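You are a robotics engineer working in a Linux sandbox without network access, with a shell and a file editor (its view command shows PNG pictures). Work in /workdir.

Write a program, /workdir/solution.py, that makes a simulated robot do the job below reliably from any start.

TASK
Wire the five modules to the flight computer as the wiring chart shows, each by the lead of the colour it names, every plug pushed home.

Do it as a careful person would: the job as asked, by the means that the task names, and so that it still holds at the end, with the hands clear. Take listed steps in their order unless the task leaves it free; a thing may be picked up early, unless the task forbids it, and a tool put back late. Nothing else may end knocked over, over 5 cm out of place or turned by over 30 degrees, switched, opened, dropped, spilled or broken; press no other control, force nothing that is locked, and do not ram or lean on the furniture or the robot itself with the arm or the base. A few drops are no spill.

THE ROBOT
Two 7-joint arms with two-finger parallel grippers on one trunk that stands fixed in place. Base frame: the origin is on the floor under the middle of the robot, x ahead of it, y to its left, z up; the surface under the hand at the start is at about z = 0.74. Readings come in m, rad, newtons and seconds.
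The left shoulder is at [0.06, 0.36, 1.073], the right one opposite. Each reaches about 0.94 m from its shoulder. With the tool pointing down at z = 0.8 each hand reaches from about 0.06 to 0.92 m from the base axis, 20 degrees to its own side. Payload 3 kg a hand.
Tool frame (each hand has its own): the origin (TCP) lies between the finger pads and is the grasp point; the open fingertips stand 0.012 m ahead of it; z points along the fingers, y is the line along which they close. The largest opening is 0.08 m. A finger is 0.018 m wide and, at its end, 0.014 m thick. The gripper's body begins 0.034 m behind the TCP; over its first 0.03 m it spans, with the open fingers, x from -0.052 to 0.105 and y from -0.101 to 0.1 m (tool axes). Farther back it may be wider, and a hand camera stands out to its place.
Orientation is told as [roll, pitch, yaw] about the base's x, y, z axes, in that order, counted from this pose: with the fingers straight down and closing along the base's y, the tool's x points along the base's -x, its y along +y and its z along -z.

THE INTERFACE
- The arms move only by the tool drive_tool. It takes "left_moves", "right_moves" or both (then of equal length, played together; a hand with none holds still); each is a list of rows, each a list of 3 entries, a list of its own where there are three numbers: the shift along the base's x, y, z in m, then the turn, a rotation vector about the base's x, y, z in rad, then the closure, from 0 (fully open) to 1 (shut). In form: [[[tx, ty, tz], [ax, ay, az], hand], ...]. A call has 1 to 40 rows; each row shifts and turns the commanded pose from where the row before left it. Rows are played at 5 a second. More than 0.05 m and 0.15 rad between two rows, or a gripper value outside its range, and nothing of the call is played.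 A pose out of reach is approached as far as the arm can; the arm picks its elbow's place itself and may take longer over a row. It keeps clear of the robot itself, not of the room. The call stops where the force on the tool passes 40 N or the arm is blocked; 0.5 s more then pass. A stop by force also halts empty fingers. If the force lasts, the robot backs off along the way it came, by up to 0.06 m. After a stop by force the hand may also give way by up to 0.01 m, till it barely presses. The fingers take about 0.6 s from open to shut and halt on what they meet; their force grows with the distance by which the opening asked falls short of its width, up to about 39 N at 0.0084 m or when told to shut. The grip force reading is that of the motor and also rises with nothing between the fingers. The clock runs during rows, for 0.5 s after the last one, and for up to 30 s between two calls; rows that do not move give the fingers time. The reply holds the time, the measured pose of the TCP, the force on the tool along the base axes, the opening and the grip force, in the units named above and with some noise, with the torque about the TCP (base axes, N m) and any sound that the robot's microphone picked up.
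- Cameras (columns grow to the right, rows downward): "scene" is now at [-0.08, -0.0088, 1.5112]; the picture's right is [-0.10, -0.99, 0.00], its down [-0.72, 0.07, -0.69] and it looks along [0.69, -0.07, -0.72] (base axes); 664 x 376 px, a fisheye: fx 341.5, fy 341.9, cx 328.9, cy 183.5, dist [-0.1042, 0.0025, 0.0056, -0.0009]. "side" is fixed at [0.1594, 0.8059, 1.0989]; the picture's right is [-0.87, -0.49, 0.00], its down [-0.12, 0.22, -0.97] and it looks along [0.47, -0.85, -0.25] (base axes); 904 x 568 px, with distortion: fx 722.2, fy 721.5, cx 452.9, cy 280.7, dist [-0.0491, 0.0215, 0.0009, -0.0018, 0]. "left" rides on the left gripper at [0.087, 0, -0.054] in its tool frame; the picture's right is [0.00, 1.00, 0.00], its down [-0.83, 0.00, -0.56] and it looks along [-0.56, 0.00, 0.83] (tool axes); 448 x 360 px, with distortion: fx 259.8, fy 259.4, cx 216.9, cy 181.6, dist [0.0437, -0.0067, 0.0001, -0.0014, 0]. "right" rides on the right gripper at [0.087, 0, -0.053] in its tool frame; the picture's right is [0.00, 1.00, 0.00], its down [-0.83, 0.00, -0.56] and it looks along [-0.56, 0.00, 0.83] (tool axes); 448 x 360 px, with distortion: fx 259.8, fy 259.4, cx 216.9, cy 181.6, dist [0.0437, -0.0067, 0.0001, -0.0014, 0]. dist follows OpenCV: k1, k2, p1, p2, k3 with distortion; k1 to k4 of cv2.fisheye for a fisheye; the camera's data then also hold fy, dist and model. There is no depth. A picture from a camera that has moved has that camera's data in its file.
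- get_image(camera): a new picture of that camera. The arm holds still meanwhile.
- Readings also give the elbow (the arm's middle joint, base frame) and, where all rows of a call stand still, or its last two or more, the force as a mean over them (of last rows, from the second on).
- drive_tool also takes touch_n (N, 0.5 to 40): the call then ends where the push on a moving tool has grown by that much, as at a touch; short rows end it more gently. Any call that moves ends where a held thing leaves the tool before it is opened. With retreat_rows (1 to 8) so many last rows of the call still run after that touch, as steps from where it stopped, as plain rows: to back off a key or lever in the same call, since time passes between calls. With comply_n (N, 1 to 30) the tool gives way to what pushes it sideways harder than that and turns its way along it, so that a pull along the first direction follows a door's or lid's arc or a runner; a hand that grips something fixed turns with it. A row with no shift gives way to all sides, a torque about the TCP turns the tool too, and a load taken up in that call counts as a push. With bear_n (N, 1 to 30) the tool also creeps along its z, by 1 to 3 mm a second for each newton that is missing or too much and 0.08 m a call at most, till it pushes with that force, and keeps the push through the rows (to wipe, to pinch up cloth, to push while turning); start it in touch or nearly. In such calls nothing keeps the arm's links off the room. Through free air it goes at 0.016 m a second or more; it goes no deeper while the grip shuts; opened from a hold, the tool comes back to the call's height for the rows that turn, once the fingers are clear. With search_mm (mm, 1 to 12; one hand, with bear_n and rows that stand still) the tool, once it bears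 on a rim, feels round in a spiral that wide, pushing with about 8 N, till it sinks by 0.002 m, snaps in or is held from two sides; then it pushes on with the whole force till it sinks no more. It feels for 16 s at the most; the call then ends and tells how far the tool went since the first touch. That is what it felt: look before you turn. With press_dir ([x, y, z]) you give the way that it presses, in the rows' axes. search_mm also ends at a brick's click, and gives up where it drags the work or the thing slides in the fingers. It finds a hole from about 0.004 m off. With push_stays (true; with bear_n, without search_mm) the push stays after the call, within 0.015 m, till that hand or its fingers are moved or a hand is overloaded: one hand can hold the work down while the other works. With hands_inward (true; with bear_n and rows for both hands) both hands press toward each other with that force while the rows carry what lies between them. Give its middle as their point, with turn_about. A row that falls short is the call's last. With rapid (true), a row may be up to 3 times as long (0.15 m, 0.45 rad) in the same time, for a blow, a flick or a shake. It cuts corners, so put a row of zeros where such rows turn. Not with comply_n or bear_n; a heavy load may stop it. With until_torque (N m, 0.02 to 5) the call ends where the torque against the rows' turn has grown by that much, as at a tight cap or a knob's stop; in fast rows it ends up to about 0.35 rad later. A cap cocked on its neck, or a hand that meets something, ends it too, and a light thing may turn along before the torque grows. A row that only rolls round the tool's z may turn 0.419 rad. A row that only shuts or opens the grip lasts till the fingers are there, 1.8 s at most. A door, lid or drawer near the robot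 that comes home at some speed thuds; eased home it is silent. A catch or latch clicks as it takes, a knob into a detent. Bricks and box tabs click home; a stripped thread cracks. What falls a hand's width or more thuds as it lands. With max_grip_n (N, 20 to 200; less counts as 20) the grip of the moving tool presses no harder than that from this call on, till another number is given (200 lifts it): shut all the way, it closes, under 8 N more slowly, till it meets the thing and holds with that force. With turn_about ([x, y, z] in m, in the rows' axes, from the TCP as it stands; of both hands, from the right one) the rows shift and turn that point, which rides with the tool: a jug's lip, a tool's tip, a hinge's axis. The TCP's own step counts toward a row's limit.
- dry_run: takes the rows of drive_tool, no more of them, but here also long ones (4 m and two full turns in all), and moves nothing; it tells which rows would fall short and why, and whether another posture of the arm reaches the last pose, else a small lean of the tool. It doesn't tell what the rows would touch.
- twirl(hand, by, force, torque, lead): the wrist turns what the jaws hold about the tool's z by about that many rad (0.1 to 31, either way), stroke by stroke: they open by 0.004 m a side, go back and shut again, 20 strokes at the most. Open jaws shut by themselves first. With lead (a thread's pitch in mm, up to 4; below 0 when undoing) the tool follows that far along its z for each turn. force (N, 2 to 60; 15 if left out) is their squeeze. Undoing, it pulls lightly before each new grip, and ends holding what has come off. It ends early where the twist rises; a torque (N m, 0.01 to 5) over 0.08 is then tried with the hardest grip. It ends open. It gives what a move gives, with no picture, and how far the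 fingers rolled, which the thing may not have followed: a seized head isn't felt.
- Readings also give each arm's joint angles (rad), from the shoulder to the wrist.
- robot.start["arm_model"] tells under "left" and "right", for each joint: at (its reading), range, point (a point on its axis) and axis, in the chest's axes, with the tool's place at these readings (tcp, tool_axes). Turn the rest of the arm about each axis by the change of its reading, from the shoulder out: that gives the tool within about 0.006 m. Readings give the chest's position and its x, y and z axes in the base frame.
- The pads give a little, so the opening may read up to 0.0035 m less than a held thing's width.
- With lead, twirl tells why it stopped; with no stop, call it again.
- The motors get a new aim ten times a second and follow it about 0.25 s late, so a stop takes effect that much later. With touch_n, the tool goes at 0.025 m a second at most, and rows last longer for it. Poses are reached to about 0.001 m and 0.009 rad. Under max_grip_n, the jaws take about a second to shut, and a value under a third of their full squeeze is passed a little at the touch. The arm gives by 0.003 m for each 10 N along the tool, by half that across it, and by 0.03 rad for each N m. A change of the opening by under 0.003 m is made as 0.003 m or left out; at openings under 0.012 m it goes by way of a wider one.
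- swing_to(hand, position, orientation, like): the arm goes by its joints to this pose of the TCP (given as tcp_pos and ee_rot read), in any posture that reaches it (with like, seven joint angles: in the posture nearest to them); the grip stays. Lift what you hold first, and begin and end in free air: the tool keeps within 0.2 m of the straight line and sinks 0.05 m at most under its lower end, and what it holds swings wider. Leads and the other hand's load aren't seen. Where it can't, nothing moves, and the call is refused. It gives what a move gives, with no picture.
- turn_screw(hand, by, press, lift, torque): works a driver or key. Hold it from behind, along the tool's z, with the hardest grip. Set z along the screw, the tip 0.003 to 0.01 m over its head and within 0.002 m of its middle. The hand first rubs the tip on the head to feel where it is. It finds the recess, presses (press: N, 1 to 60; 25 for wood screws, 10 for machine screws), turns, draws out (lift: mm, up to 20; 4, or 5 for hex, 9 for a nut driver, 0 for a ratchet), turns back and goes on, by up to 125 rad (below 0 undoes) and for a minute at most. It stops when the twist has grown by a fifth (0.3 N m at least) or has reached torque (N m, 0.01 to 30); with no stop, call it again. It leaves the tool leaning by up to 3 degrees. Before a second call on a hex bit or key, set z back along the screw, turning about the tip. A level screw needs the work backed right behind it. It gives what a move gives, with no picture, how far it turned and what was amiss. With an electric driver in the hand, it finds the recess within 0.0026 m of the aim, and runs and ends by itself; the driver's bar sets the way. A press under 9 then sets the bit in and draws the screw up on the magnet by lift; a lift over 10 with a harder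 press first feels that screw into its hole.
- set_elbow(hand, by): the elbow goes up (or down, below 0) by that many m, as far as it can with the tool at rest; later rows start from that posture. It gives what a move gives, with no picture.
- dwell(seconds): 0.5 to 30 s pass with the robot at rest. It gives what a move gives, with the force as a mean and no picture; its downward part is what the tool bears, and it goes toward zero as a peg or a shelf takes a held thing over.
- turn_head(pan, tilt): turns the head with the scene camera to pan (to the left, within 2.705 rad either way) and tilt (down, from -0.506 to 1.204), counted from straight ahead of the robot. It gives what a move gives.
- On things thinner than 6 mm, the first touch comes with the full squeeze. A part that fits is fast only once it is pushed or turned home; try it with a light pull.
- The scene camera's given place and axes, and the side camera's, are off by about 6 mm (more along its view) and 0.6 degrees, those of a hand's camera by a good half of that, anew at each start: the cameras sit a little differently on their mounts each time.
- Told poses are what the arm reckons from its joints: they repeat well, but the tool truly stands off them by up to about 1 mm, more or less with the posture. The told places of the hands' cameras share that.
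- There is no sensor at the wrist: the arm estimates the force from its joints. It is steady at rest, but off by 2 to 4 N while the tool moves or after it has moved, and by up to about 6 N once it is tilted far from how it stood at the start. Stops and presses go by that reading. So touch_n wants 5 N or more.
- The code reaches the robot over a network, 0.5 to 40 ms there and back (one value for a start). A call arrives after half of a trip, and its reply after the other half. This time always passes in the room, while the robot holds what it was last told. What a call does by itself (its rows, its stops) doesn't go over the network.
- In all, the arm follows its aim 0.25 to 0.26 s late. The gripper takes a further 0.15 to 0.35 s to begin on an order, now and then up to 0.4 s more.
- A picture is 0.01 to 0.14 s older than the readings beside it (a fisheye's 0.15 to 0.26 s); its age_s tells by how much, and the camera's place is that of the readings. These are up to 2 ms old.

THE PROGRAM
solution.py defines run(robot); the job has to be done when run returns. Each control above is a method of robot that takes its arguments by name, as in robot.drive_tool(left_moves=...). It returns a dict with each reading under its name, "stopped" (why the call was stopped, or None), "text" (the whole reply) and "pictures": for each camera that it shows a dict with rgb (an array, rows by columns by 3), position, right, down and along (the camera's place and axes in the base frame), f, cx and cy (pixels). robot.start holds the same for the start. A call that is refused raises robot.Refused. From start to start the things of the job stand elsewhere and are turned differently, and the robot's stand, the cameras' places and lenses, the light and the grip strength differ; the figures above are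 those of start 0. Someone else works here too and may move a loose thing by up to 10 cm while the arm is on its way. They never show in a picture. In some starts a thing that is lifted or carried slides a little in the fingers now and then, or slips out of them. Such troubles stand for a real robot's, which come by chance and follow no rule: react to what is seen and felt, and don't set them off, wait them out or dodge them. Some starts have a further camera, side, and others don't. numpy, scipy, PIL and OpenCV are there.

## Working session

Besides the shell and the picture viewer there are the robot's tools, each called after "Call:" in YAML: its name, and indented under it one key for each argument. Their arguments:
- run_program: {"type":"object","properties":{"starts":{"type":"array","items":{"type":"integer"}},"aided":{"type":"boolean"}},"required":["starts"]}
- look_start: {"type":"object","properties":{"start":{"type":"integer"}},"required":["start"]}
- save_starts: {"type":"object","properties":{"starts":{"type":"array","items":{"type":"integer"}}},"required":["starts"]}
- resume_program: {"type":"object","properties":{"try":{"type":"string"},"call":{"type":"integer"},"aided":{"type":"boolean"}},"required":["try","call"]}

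Start 0 reads:
time_s: 0.0
left_tcp_pos: [0.4861, 0.2515, 1.088]
left_ee_rot: [0.0, 0.0, 0.0]
left_contact_force: [0.0, 0.0, 0.0]
left_torque: [0.0, 0.0, 0.0]
left_opening: 0.08
left_grasp_force: 0.0
left_joint angles: [0.11, -0.34, 0.129, 2.386, 0.049, 1.094, 0.209]
left_elbow: [0.0299, 0.352, 1.3978]
right_tcp_pos: [0.4768, -0.2193, 1.0571]
right_ee_rot: [0.0, 0.0, 0.0]
right_contact_force: [0.0, 0.0, 0.0]
right_torque: [0.0, 0.0, 0.0]
right_opening: 0.08
right_grasp_force: 0.2
right_joint angles: [0.176, -0.311, 0.141, 2.442, 0.051, 1.009, 0.284]
right_elbow: [0.0391, -0.3519, 1.3991]
chest position: [0.0, 0.0001, 1.0729]
chest axes: [[1.0, 0.0004, 0.0], [-0.0004, 1.0, 0.0], [0.0, 0.0, 1.0]]
head pan, tilt: [-0.103, 0.805]
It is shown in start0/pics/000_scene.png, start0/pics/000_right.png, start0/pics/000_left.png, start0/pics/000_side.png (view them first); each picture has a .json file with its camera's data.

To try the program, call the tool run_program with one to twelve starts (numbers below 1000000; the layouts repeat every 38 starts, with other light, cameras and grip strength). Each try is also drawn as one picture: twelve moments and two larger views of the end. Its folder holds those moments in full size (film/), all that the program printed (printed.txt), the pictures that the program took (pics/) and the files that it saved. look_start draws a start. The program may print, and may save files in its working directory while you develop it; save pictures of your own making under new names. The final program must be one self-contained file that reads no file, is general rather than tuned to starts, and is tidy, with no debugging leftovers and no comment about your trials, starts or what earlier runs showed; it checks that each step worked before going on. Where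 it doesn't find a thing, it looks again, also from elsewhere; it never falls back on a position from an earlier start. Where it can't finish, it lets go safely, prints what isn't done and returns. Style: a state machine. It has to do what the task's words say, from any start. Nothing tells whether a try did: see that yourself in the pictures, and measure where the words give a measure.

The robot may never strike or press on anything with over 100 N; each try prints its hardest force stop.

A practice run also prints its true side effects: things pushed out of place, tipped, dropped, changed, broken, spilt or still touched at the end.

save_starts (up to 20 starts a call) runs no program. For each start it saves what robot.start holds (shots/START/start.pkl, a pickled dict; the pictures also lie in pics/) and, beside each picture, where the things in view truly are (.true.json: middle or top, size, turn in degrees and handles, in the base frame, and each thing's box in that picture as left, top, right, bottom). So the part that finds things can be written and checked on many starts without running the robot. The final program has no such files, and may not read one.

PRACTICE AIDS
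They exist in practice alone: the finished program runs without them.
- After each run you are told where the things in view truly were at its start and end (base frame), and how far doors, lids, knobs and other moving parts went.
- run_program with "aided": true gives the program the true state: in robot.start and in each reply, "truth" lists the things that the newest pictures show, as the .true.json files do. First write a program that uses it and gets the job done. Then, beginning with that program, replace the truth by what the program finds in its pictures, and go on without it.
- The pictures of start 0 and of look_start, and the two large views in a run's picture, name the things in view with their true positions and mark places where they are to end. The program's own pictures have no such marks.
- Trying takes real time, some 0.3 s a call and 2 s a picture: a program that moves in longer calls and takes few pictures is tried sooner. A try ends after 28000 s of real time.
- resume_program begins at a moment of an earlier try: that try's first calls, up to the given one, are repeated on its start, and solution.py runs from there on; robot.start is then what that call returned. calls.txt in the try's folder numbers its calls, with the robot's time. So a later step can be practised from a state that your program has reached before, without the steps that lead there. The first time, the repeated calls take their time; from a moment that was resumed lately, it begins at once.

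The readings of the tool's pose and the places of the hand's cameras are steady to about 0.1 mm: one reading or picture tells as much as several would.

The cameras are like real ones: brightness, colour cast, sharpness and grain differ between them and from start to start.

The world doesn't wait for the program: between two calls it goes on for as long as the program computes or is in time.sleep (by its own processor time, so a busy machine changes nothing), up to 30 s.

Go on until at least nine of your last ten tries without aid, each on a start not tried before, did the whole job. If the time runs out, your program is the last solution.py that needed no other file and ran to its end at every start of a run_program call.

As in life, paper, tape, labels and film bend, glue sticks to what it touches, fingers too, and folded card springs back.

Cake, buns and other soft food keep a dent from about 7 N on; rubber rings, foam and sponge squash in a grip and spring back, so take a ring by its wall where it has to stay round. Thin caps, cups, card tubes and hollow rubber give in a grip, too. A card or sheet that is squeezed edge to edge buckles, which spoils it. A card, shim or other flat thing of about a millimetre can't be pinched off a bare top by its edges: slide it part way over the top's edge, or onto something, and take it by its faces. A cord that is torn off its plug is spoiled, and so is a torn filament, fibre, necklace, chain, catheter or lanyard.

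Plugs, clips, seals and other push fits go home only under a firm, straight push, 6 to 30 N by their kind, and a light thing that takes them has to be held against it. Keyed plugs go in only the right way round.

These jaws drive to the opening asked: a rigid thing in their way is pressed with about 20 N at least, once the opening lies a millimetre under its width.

```bash
cd /workdir; ls -laR . | head -50; nproc; free -g; python3 -c "import cv2, numpy, scipy; print(cv2.__version__, numpy.__version__, scipy.__version__)"; cat start0/pics/*.json
```

```text
.:
total 16
drwxr-xr-x  4 agent agent 4096 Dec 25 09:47 .
drwxr-xr-x 22 root  root  4096 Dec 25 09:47 ..
drwxr-xr-x  2 agent agent 4096 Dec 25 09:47 pics
drwxr-xr-x  3 agent agent 4096 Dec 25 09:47 start0

./pics:
total 8
drwxr-xr-x 2 agent agent 4096 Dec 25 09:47 .
drwxr-xr-x 4 agent agent 4096 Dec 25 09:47 ..

./start0:
total 12
drwxr-xr-x 3 agent agent 4096 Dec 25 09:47 .
drwxr-xr-x 4 agent agent 4096 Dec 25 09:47 ..
drwxr-xr-x 2 agent agent 4096 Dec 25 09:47 pics

./start0/pics:
total 1396
drwxr-xr-x 2 agent agent   4096 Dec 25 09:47 .
drwxr-xr-x 3 agent agent   4096 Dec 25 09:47 ..
-rw-r--r-- 1 agent agent    270 Jan  1  1970 000_left.json
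-rw-r--r-- 1 agent agent 190787 Jan  1  1970 000_left.png
-rw-r--r-- 1 agent agent    270 Jan  1  1970 000_right.json
-rw-r--r-- 1 agent agent 210635 Jan  1  1970 000_right.png
-rw-r--r-- 1 agent agent    274 Jan  1  1970 000_scene.json
-rw-r--r-- 1 agent agent 326651 Jan  1  1970 000_scene.png
-rw-r--r-- 1 agent agent    275 Jan  1  1970 000_side.json
-rw-r--r-- 1 agent agent 667680 Jan  1  1970 000_side.png
2
               total        used        free      shared  buff/cache   available
Mem:               3           0           3           0           0           3
Swap:              0           0           0
4.12.0 2.3.5 1.16.1
{"position": [0.4001, 0.2514, 1.1414], "right": [-0.0002, 1.0, 0.0002], "down": [0.8272, 0.0, 0.5618], "along": [0.5618, 0.0003, -0.8272], "f": 259.8, "cx": 216.9, "cy": 181.6, "fy": 259.4, "dist": [0.0437, -0.0067, 0.0001, -0.0014, 0], "model": "radial", "age_s": 0.12}{"position": [0.3906, -0.2188, 1.1103], "right": [0.0008, 1.0, 0.0005], "down": [0.8265, -0.001, 0.563], "along": [0.563, -0.0, -0.8265], "f": 259.8, "cx": 216.9, "cy": 181.6, "fy": 259.4, "dist": [0.0437, -0.0067, 0.0001, -0.0014, 0], "model": "radial", "age_s": 0.119}{"position": [-0.08, -0.0088, 1.5112], "right": [-0.103, -0.9947, 0.0], "down": [-0.7171, 0.0742, -0.693], "along": [0.6894, -0.0714, -0.7209], "f": 341.5, "cx": 328.9, "cy": 183.5, "fy": 341.9, "dist": [-0.1042, 0.0025, 0.0056, -0.0009], "model": "fisheye", "age_s": 0.178}{"position": [0.1594, 0.8059, 1.0989], "right": [-0.8742, -0.4855, 0.0], "down": [-0.12, 0.2162, -0.969], "along": [0.4704, -0.8471, -0.2472], "f": 722.2, "cx": 452.9, "cy": 280.7, "fy": 721.5, "dist": [-0.0491, 0.0215, 0.0009, -0.0018, 0], "model": "radial", "age_s": 0.112}
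```

View /workdir/start0/pics/000_scene.png

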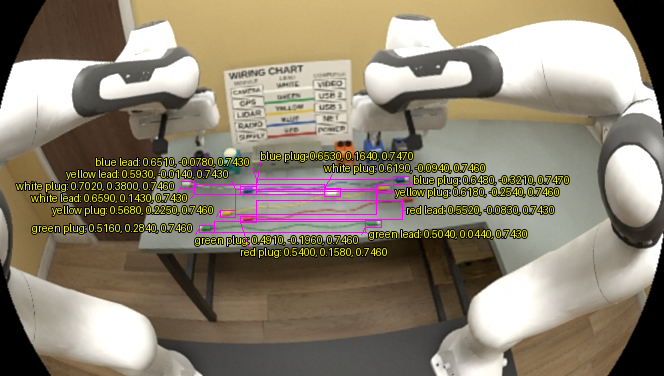

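View /workdir/start0/pics/000_right.png

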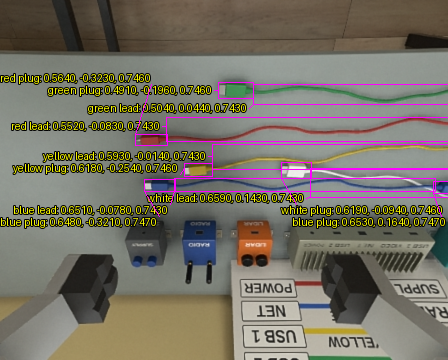

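View /workdir/start0/pics/000_left.png

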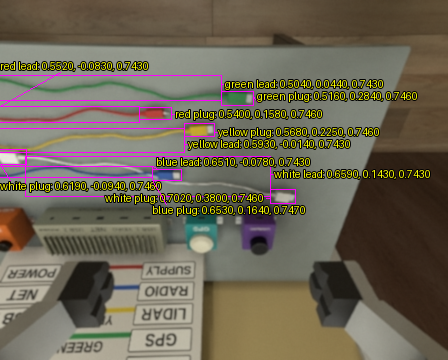

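View /workdir/start0/pics/000_side.png

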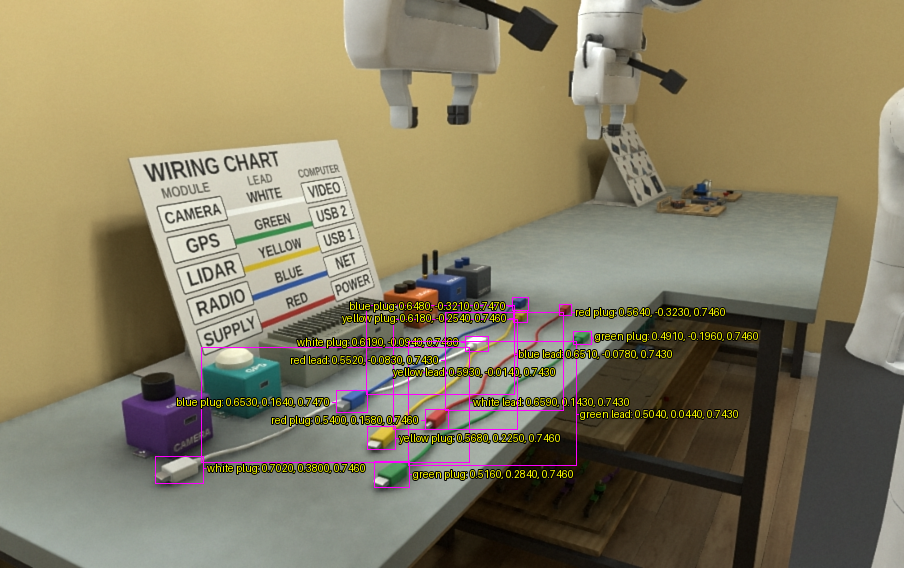

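Call:
save_starts:
  starts: [0,1,2,3,4,5,6,7,8,9,10,11,12,13,14,15,16,17,18,19]

```text
shots/0: start.pkl, pics/000_scene.true.json, pics/000_right.true.json, pics/000_left.true.json, pics/000_side.true.json
shots/1: start.pkl, pics/000_scene.true.json, pics/000_right.true.json, pics/000_left.true.json, pics/000_side.true.json
shots/2: start.pkl, pics/000_scene.true.json, pics/000_right.true.json, pics/000_left.true.json, pics/000_side.true.json
shots/3: start.pkl, pics/000_scene.true.json, pics/000_right.true.json, pics/000_left.true.json, pics/000_side.true.json
shots/4: start.pkl, pics/000_scene.true.json, pics/000_right.true.json, pics/000_left.true.json, pics/000_side.true.json
shots/5: start.pkl, pics/000_scene.true.json, pics/000_right.true.json, pics/000_left.true.json, pics/000_side.true.json
shots/6: start.pkl, pics/000_scene.true.json, pics/000_right.true.json, pics/000_left.true.json, pics/000_side.true.json
shots/7: start.pkl, pics/000_scene.true.json, pics/000_right.true.json, pics/000_left.true.json, pics/000_side.true.json
shots/8: start.pkl, pics/000_scene.true.json, pics/000_right.true.json, pics/000_left.true.json, pics/000_side.true.json
shots/9: start.pkl, pics/000_scene.true.json, pics/000_right.true.json, pics/000_left.true.json, pics/000_side.true.json
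shots/10: start.pkl, pics/000_scene.true.json, pics/000_right.true.json, pics/000_left.true.json, pics/000_side.true.json
shots/11: start.pkl, pics/000_scene.true.json, pics/000_right.true.json, pics/000_left.true.json, pics/000_side.true.json
shots/12: start.pkl, pics/000_scene.true.json, pics/000_right.true.json, pics/000_left.true.json, pics/000_side.true.json
shots/13: start.pkl, pics/000_scene.true.json, pics/000_right.true.json, pics/000_left.true.json, pics/000_side.true.json
shots/14: start.pkl, pics/000_scene.true.json, pics/000_right.true.json, pics/000_left.true.json, pics/000_side.true.json
shots/15: start.pkl, pics/000_scene.true.json, pics/000_right.true.json, pics/000_left.true.json, pics/000_side.true.json
shots/16: start.pkl, pics/000_scene.true.json, pics/000_right.true.json, pics/000_left.true.json, pics/000_side.true.json
shots/17: start.pkl, pics/000_scene.true.json, pics/000_right.true.json, pics/000_left.true.json, pics/000_side.true.json
shots/18: start.pkl, pics/000_scene.true.json, pics/000_right.true.json, pics/000_left.true.json, pics/000_side.true.json
shots/19: start.pkl, pics/000_scene.true.json, pics/000_right.true.json, pics/000_left.true.json, pics/000_side.true.json
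```

Call:
save_starts:
  starts: [20,21,22,23,24,25,26,27,28,29,30,31,32,33,34,35,36,37]

```text
shots/20: start.pkl, pics/000_scene.true.json, pics/000_right.true.json, pics/000_left.true.json, pics/000_side.true.json
shots/21: start.pkl, pics/000_scene.true.json, pics/000_right.true.json, pics/000_left.true.json, pics/000_side.true.json
shots/22: start.pkl, pics/000_scene.true.json, pics/000_right.true.json, pics/000_left.true.json, pics/000_side.true.json
shots/23: start.pkl, pics/000_scene.true.json, pics/000_right.true.json, pics/000_left.true.json, pics/000_side.true.json
shots/24: start.pkl, pics/000_scene.true.json, pics/000_right.true.json, pics/000_left.true.json, pics/000_side.true.json
shots/25: start.pkl, pics/000_scene.true.json, pics/000_right.true.json, pics/000_left.true.json, pics/000_side.true.json
shots/26: start.pkl, pics/000_scene.true.json, pics/000_right.true.json, pics/000_left.true.json, pics/000_side.true.json
shots/27: start.pkl, pics/000_scene.true.json, pics/000_right.true.json, pics/000_left.true.json, pics/000_side.true.json
shots/28: start.pkl, pics/000_scene.true.json, pics/000_right.true.json, pics/000_left.true.json, pics/000_side.true.json
shots/29: start.pkl, pics/000_scene.true.json, pics/000_right.true.json, pics/000_left.true.json, pics/000_side.true.json
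shots/30: start.pkl, pics/000_scene.true.json, pics/000_right.true.json, pics/000_left.true.json, pics/000_side.true.json
shots/31: start.pkl, pics/000_scene.true.json, pics/000_right.true.json, pics/000_left.true.json, pics/000_side.true.json
shots/32: start.pkl, pics/000_scene.true.json, pics/000_right.true.json, pics/000_left.true.json, pics/000_side.true.json
shots/33: start.pkl, pics/000_scene.true.json, pics/000_right.true.json, pics/000_left.true.json, pics/000_side.true.json
shots/34: start.pkl, pics/000_scene.true.json, pics/000_right.true.json, pics/000_left.true.json, pics/000_side.true.json
shots/35: start.pkl, pics/000_scene.true.json, pics/000_right.true.json, pics/000_left.true.json, pics/000_side.true.json
shots/36: start.pkl, pics/000_scene.true.json, pics/000_right.true.json, pics/000_left.true.json, pics/000_side.true.json
shots/37: start.pkl, pics/000_scene.true.json, pics/000_right.true.json, pics/000_left.true.json, pics/000_side.true.json
```

```bash
cd /workdir; ls shots/0/pics shots/1/pics; cat shots/0/pics/000_scene.true.json; echo; python3 -c "
import pickle
d=pickle.load(open('shots/0/start.pkl','rb'))
for k,v in d.items():
    if k=='pictures':
        for c,p in v.items(): print(c,{kk:(vv if kk!='rgb' else vv.shape) for kk,vv in p.items()})
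    else: print(k,repr(v))
"
```

```text
shots/0/pics:
000_left.json
000_left.png
000_left.true.json
000_right.json
000_right.png
000_right.true.json
000_scene.json
000_scene.png
000_scene.true.json
000_side.json
000_side.png
000_side.true.json

shots/1/pics:
000_left.json
000_left.png
000_left.true.json
000_right.json
000_right.png
000_right.true.json
000_scene.json
000_scene.png
000_scene.true.json
000_side.json
000_side.png
000_side.true.json
{"time_s": 0.0, "things": [{"name": "white lead", "centre": [0.659, 0.143, 0.743], "corners": [[0.62, -0.072, 0.746], [0.62, -0.072, 0.746], [0.699, 0.359, 0.746], [0.699, 0.359, 0.746]], "top_z": 0.746, "box": [194, 184, 324, 194]}, {"name": "white plug", "centre": [0.702, 0.38, 0.746], "size": [0.021, 0.013, 0.047], "yaw": -10.0, "tilt": 90, "foot_top_z": [0.74, 0.753], "box": [181, 181, 194, 188]}, {"name": "white plug", "centre": [0.619, -0.094, 0.746], "size": [0.021, 0.013, 0.047], "yaw": 176.0, "tilt": 90, "foot_top_z": [0.74, 0.753], "box": [324, 188, 340, 196]}, {"name": "green lead", "centre": [0.504, 0.044, 0.743], "corners": [[0.492, -0.175, 0.746], [0.492, -0.175, 0.746], [0.515, 0.263, 0.746], [0.515, 0.263, 0.746]], "top_z": 0.746, "box": [214, 221, 365, 232]}, {"name": "green plug", "centre": [0.516, 0.284, 0.746], "size": [0.017, 0.012, 0.047], "yaw": -3.0, "tilt": 90, "foot_top_z": [0.74, 0.752], "box": [199, 225, 214, 232]}, {"name": "green plug", "centre": [0.491, -0.196, 0.746], "size": [0.017, 0.012, 0.047], "yaw": 177.0, "tilt": 90, "foot_top_z": [0.74, 0.752], "box": [365, 220, 381, 227]}, {"name": "yellow lead", "centre": [0.593, -0.014, 0.743], "corners": [[0.57, 0.203, 0.746], [0.616, -0.232, 0.746], [0.616, -0.232, 0.746], [0.57, 0.203, 0.746]], "top_z": 0.746, "box": [235, 189, 376, 214]}, {"name": "yellow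 plug", "centre": [0.568, 0.225, 0.746], "size": [0.017, 0.012, 0.047], "yaw": 6.0, "tilt": 90, "foot_top_z": [0.74, 0.752], "box": [220, 210, 235, 217]}, {"name": "yellow plug", "centre": [0.618, -0.254, 0.746], "size": [0.017, 0.012, 0.047], "yaw": -174.0, "tilt": 90, "foot_top_z": [0.74, 0.752], "box": [376, 185, 391, 193]}, {"name": "blue lead", "centre": [0.651, -0.078, 0.743], "corners": [[0.653, 0.141, 0.747], [0.649, -0.297, 0.747], [0.649, -0.297, 0.747], [0.653, 0.141, 0.747]], "top_z": 0.748, "box": [256, 179, 393, 191]}, {"name": "blue plug", "centre": [0.653, 0.164, 0.747], "size": [0.016, 0.015, 0.051], "yaw": -1.0, "tilt": 90, "foot_top_z": [0.74, 0.755], "box": [240, 186, 256, 194]}, {"name": "blue plug", "centre": [0.648, -0.321, 0.747], "size": [0.016, 0.015, 0.051], "yaw": 179.0, "tilt": 90, "foot_top_z": [0.74, 0.755], "box": [393, 176, 409, 184]}, {"name": "red lead", "centre": [0.552, -0.083, 0.743], "corners": [[0.541, 0.136, 0.746], [0.563, -0.301, 0.746], [0.563, -0.301, 0.746], [0.541, 0.136, 0.746]], "top_z": 0.746, "box": [256, 200, 402, 219]}, {"name": "red plug", "centre": [0.54, 0.158, 0.746], "size": [0.013, 0.013, 0.048], "yaw": 3.0, "tilt": 90, "foot_top_z": [0.74, 0.753], "box": [240, 216, 256, 222]}, {"name": "red plug", "centre": [0.564, -0.323, 0.746], "size": [0.013, 0.013, 0.048], "yaw": -177.0, "tilt": 90, "foot_top_z": [0.74, 0.753]}]}
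stopped None
text 'time_s: 0.0\nleft_tcp_pos: [0.4861, 0.2515, 1.088]\nleft_ee_rot: [0.0, 0.0, 0.0]\nleft_contact_force: [0.0, 0.0, 0.0]\nleft_torque: [0.0, 0.0, 0.0]\nleft_opening: 0.08\nleft_grasp_force: 0.0\nleft_joint angles: [0.11, -0.34, 0.129, 2.386, 0.049, 1.094, 0.209]\nleft_elbow: [0.0299, 0.352, 1.3978]\nright_tcp_pos: [0.4768, -0.2193, 1.0571]\nright_ee_rot: [0.0, 0.0, 0.0]\nright_contact_force: [0.0, 0.0, 0.0]\nright_torque: [0.0, 0.0, 0.0]\nright_opening: 0.08\nright_grasp_force: 0.2\nright_joint angles: [0.176, -0.311, 0.141, 2.442, 0.051, 1.009, 0.284]\nright_elbow: [0.0391, -0.3519, 1.3991]\nchest position: [0.0, 0.0001, 1.0729]\nchest axes: [[1.0, 0.0004, 0.0], [-0.0004, 1.0, 0.0], [0.0, 0.0, 1.0]]\nhead pan, tilt: [-0.103, 0.805]'
time_s 0.0
left_tcp_pos [0.4861, 0.2515, 1.088]
left_ee_rot [0.0, 0.0, 0.0]
left_contact_force [0.0, 0.0, 0.0]
left_torque [0.0, 0.0, 0.0]
left_opening 0.08
left_grasp_force 0.0
left_joint angles [0.11, -0.34, 0.129, 2.386, 0.049, 1.094, 0.209]
left_elbow [0.0299, 0.352, 1.3978]
right_tcp_pos [0.4768, -0.2193, 1.0571]
right_ee_rot [0.0, 0.0, 0.0]
right_contact_force [0.0, 0.0, 0.0]
right_torque [0.0, 0.0, 0.0]
right_opening 0.08
right_grasp_force 0.2
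right_joint angles [0.176, -0.311, 0.141, 2.442, 0.051, 1.009, 0.284]
right_elbow [0.0391, -0.3519, 1.3991]
chest position [0.0, 0.0001, 1.0729]
chest axes [[1.0, 0.0004, 0.0], [-0.0004, 1.0, 0.0], [0.0, 0.0, 1.0]]
head pan, tilt [-0.103, 0.805]
scene {'position': array([-0.08  , -0.0088,  1.5112]), 'right': array([-0.103 , -0.9947,  0.    ]), 'down': array([-0.7171,  0.0742, -0.693 ]), 'along': array([ 0.6894, -0.0714, -0.7209]), 'f': 341.5, 'cx': 328.9, 'cy': 183.5, 'fy': 341.9, 'dist': array([-0.1042,  0.0025,  0.0056, -0.0009]), 'model': 'fisheye', 'age_s': 0.178, 'rgb': (376, 664, 3)}
right {'position': array([ 0.3906, -0.2188,  1.1103]), 'right': array([8.e-04, 1.e+00, 5.e-04]), 'down': array([ 0.8265, -0.001 ,  0.563 ]), 'along': array([ 0.563 , -0.    , -0.8265]), 'f': 259.8, 'cx': 216.9, 'cy': 181.6, 'fy': 259.4, 'dist': array([ 0.0437, -0.0067,  0.0001, -0.0014,  0.    ]), 'model': 'radial', 'age_s': 0.119, 'rgb': (360, 448, 3)}
left {'position': array([0.4001, 0.2514, 1.1414]), 'right': array([-2.e-04,  1.e+00,  2.e-04]), 'down': array([0.8272, 0.    , 0.5618]), 'along': array([ 5.618e-01,  3.000e-04, -8.272e-01]), 'f': 259.8, 'cx': 216.9, 'cy': 181.6, 'fy': 259.4, 'dist': array([ 0.0437, -0.0067,  0.0001, -0.0014,  0.    ]), 'model': 'radial', 'age_s': 0.12, 'rgb': (360, 448, 3)}
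side {'position': array([0.1594, 0.8059, 1.0989]), 'right': array([-0.8742, -0.4855,  0.    ]), 'down': array([-0.12  ,  0.2162, -0.969 ]), 'along': array([ 0.4704, -0.8471, -0.2472]), 'f': 722.2, 'cx': 452.9, 'cy': 280.7, 'fy': 721.5, 'dist': array([-0.0491,  0.0215,  0.0009, -0.0018,  0.    ]), 'model': 'radial', 'age_s': 0.112, 'rgb': (568, 904, 3)}
arm_model {'left': {'at': [0.10943, -0.34069, 0.13003, 2.38639, 0.04869, 1.09415, 0.20979], 'range': [[-2.86234, 2.86234], [-1.72788, 1.72788], [-2.86234, 2.86234], [0.10472, 3.03687], [-2.86234, 2.86234], [-0.57596, 3.12414], [-3.64774, 2.07694]], 'point': [[0.06, 0.36, 0.0], [0.06, 0.36, 0.0], [-0.0449, 0.3715, 0.2978], [0.0305, 0.3525, 0.3252], [0.4004, 0.2697, 0.2221], [0.4004, 0.2697, 0.2221], [0.4864, 0.2514, 0.115]], 'axis': [[0.0, 0.0, -1.0], [0.1092, 0.994, 0.0], [0.3321, -0.0365, -0.9425], [0.2296, 0.9723, 0.0433], [-0.8689, 0.1848, 0.4592], [0.208, 0.9781, 0.0], [0.0003, -0.0001, 1.0]], 'slides': [False, False, False, False, False, False, False], 'tcp': [0.4864, 0.2514, 0.015], 'tool_axes': [[-1.0, -0.0002, 0.0003], [-0.0002, 1.0, 0.0001], [-0.0003, 0.0001, -1.0]]}, 'right': {'at': [0.17645, -0.31102, 0.14172, 2.44119, 0.05114, 1.0081, 0.28501], 'range': [[-2.86234, 2.86234], [-1.72788, 1.72788], [-2.86234, 2.86234], [0.10472, 3.03687], [-2.86234, 2.86234], [-0.57596, 3.12414], [-3.64774, 2.07694]], 'point': [[0.06, -0.36, 0.0], [0.06, -0.36, 0.0], [-0.0352, -0.377, 0.3008], [0.0393, -0.3518, 0.3258], [0.3922, -0.2444, 0.191], [0.3922, -0.2444, 0.191], [0.4768, -0.2196, 0.0841]], 'axis': [[0.0, 0.0, 1.0], [-0.1755, 0.9845, 0.0], [-0.3012, -0.0537, 0.952], [-0.3062, 0.951, -0.0432], [0.8123, 0.2373, -0.5327], [-0.2804, 0.9599, 0.0001], [0.0008, 0.0003, -1.0]], 'slides': [False, False, False, False, False, False,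 False], 'tcp': [0.4768, -0.2196, -0.0159], 'tool_axes': [[-1.0, 0.0009, -0.0008], [0.0009, 1.0, 0.0003], [0.0008, 0.0003, -1.0]]}}
```

```bash
cd /workdir; mkdir -p v; cat > mont.py <<'E'
import sys,cv2,numpy as np
def mont(ims,cols,out,scale=1):
    h=max(i.shape[0] for i in ims); w=max(i.shape[1] for i in ims)
    rows=(len(ims)+cols-1)//cols
    M=np.zeros((rows*h,cols*w,3),np.uint8)
    for k,i in enumerate(ims):
        M[(k//cols)*h:(k//cols)*h+i.shape[0],(k%cols)*w:(k%cols)*w+i.shape[1]]=i
    if scale!=1: M=cv2.resize(M,None,fx=scale,fy=scale,interpolation=cv2.INTER_CUBIC if scale>1 else cv2.INTER_AREA)
    cv2.imwrite(out,M)
if __name__=='__main__':
    out=sys.argv[1]; cols=int(sys.argv[2]); sc=float(sys.argv[3])
    ims=[]
    for f in sys.argv[4:]:
        i=cv2.imread(f); cv2.putText(i,f[-28:],(3,12),0,0.4,(255,0,255),1); ims.append(i)
    mont(ims,cols,out,sc)
E
python3 mont.py v/a.png 2 1 shots/{0,1,2,3,4,5}/pics/000_side.png; python3 mont.py v/b.png 3 1 shots/{0,1,2,3,4,5,6,7,8,9,10,11}/pics/000_scene.png
```

```text
(no output)
```

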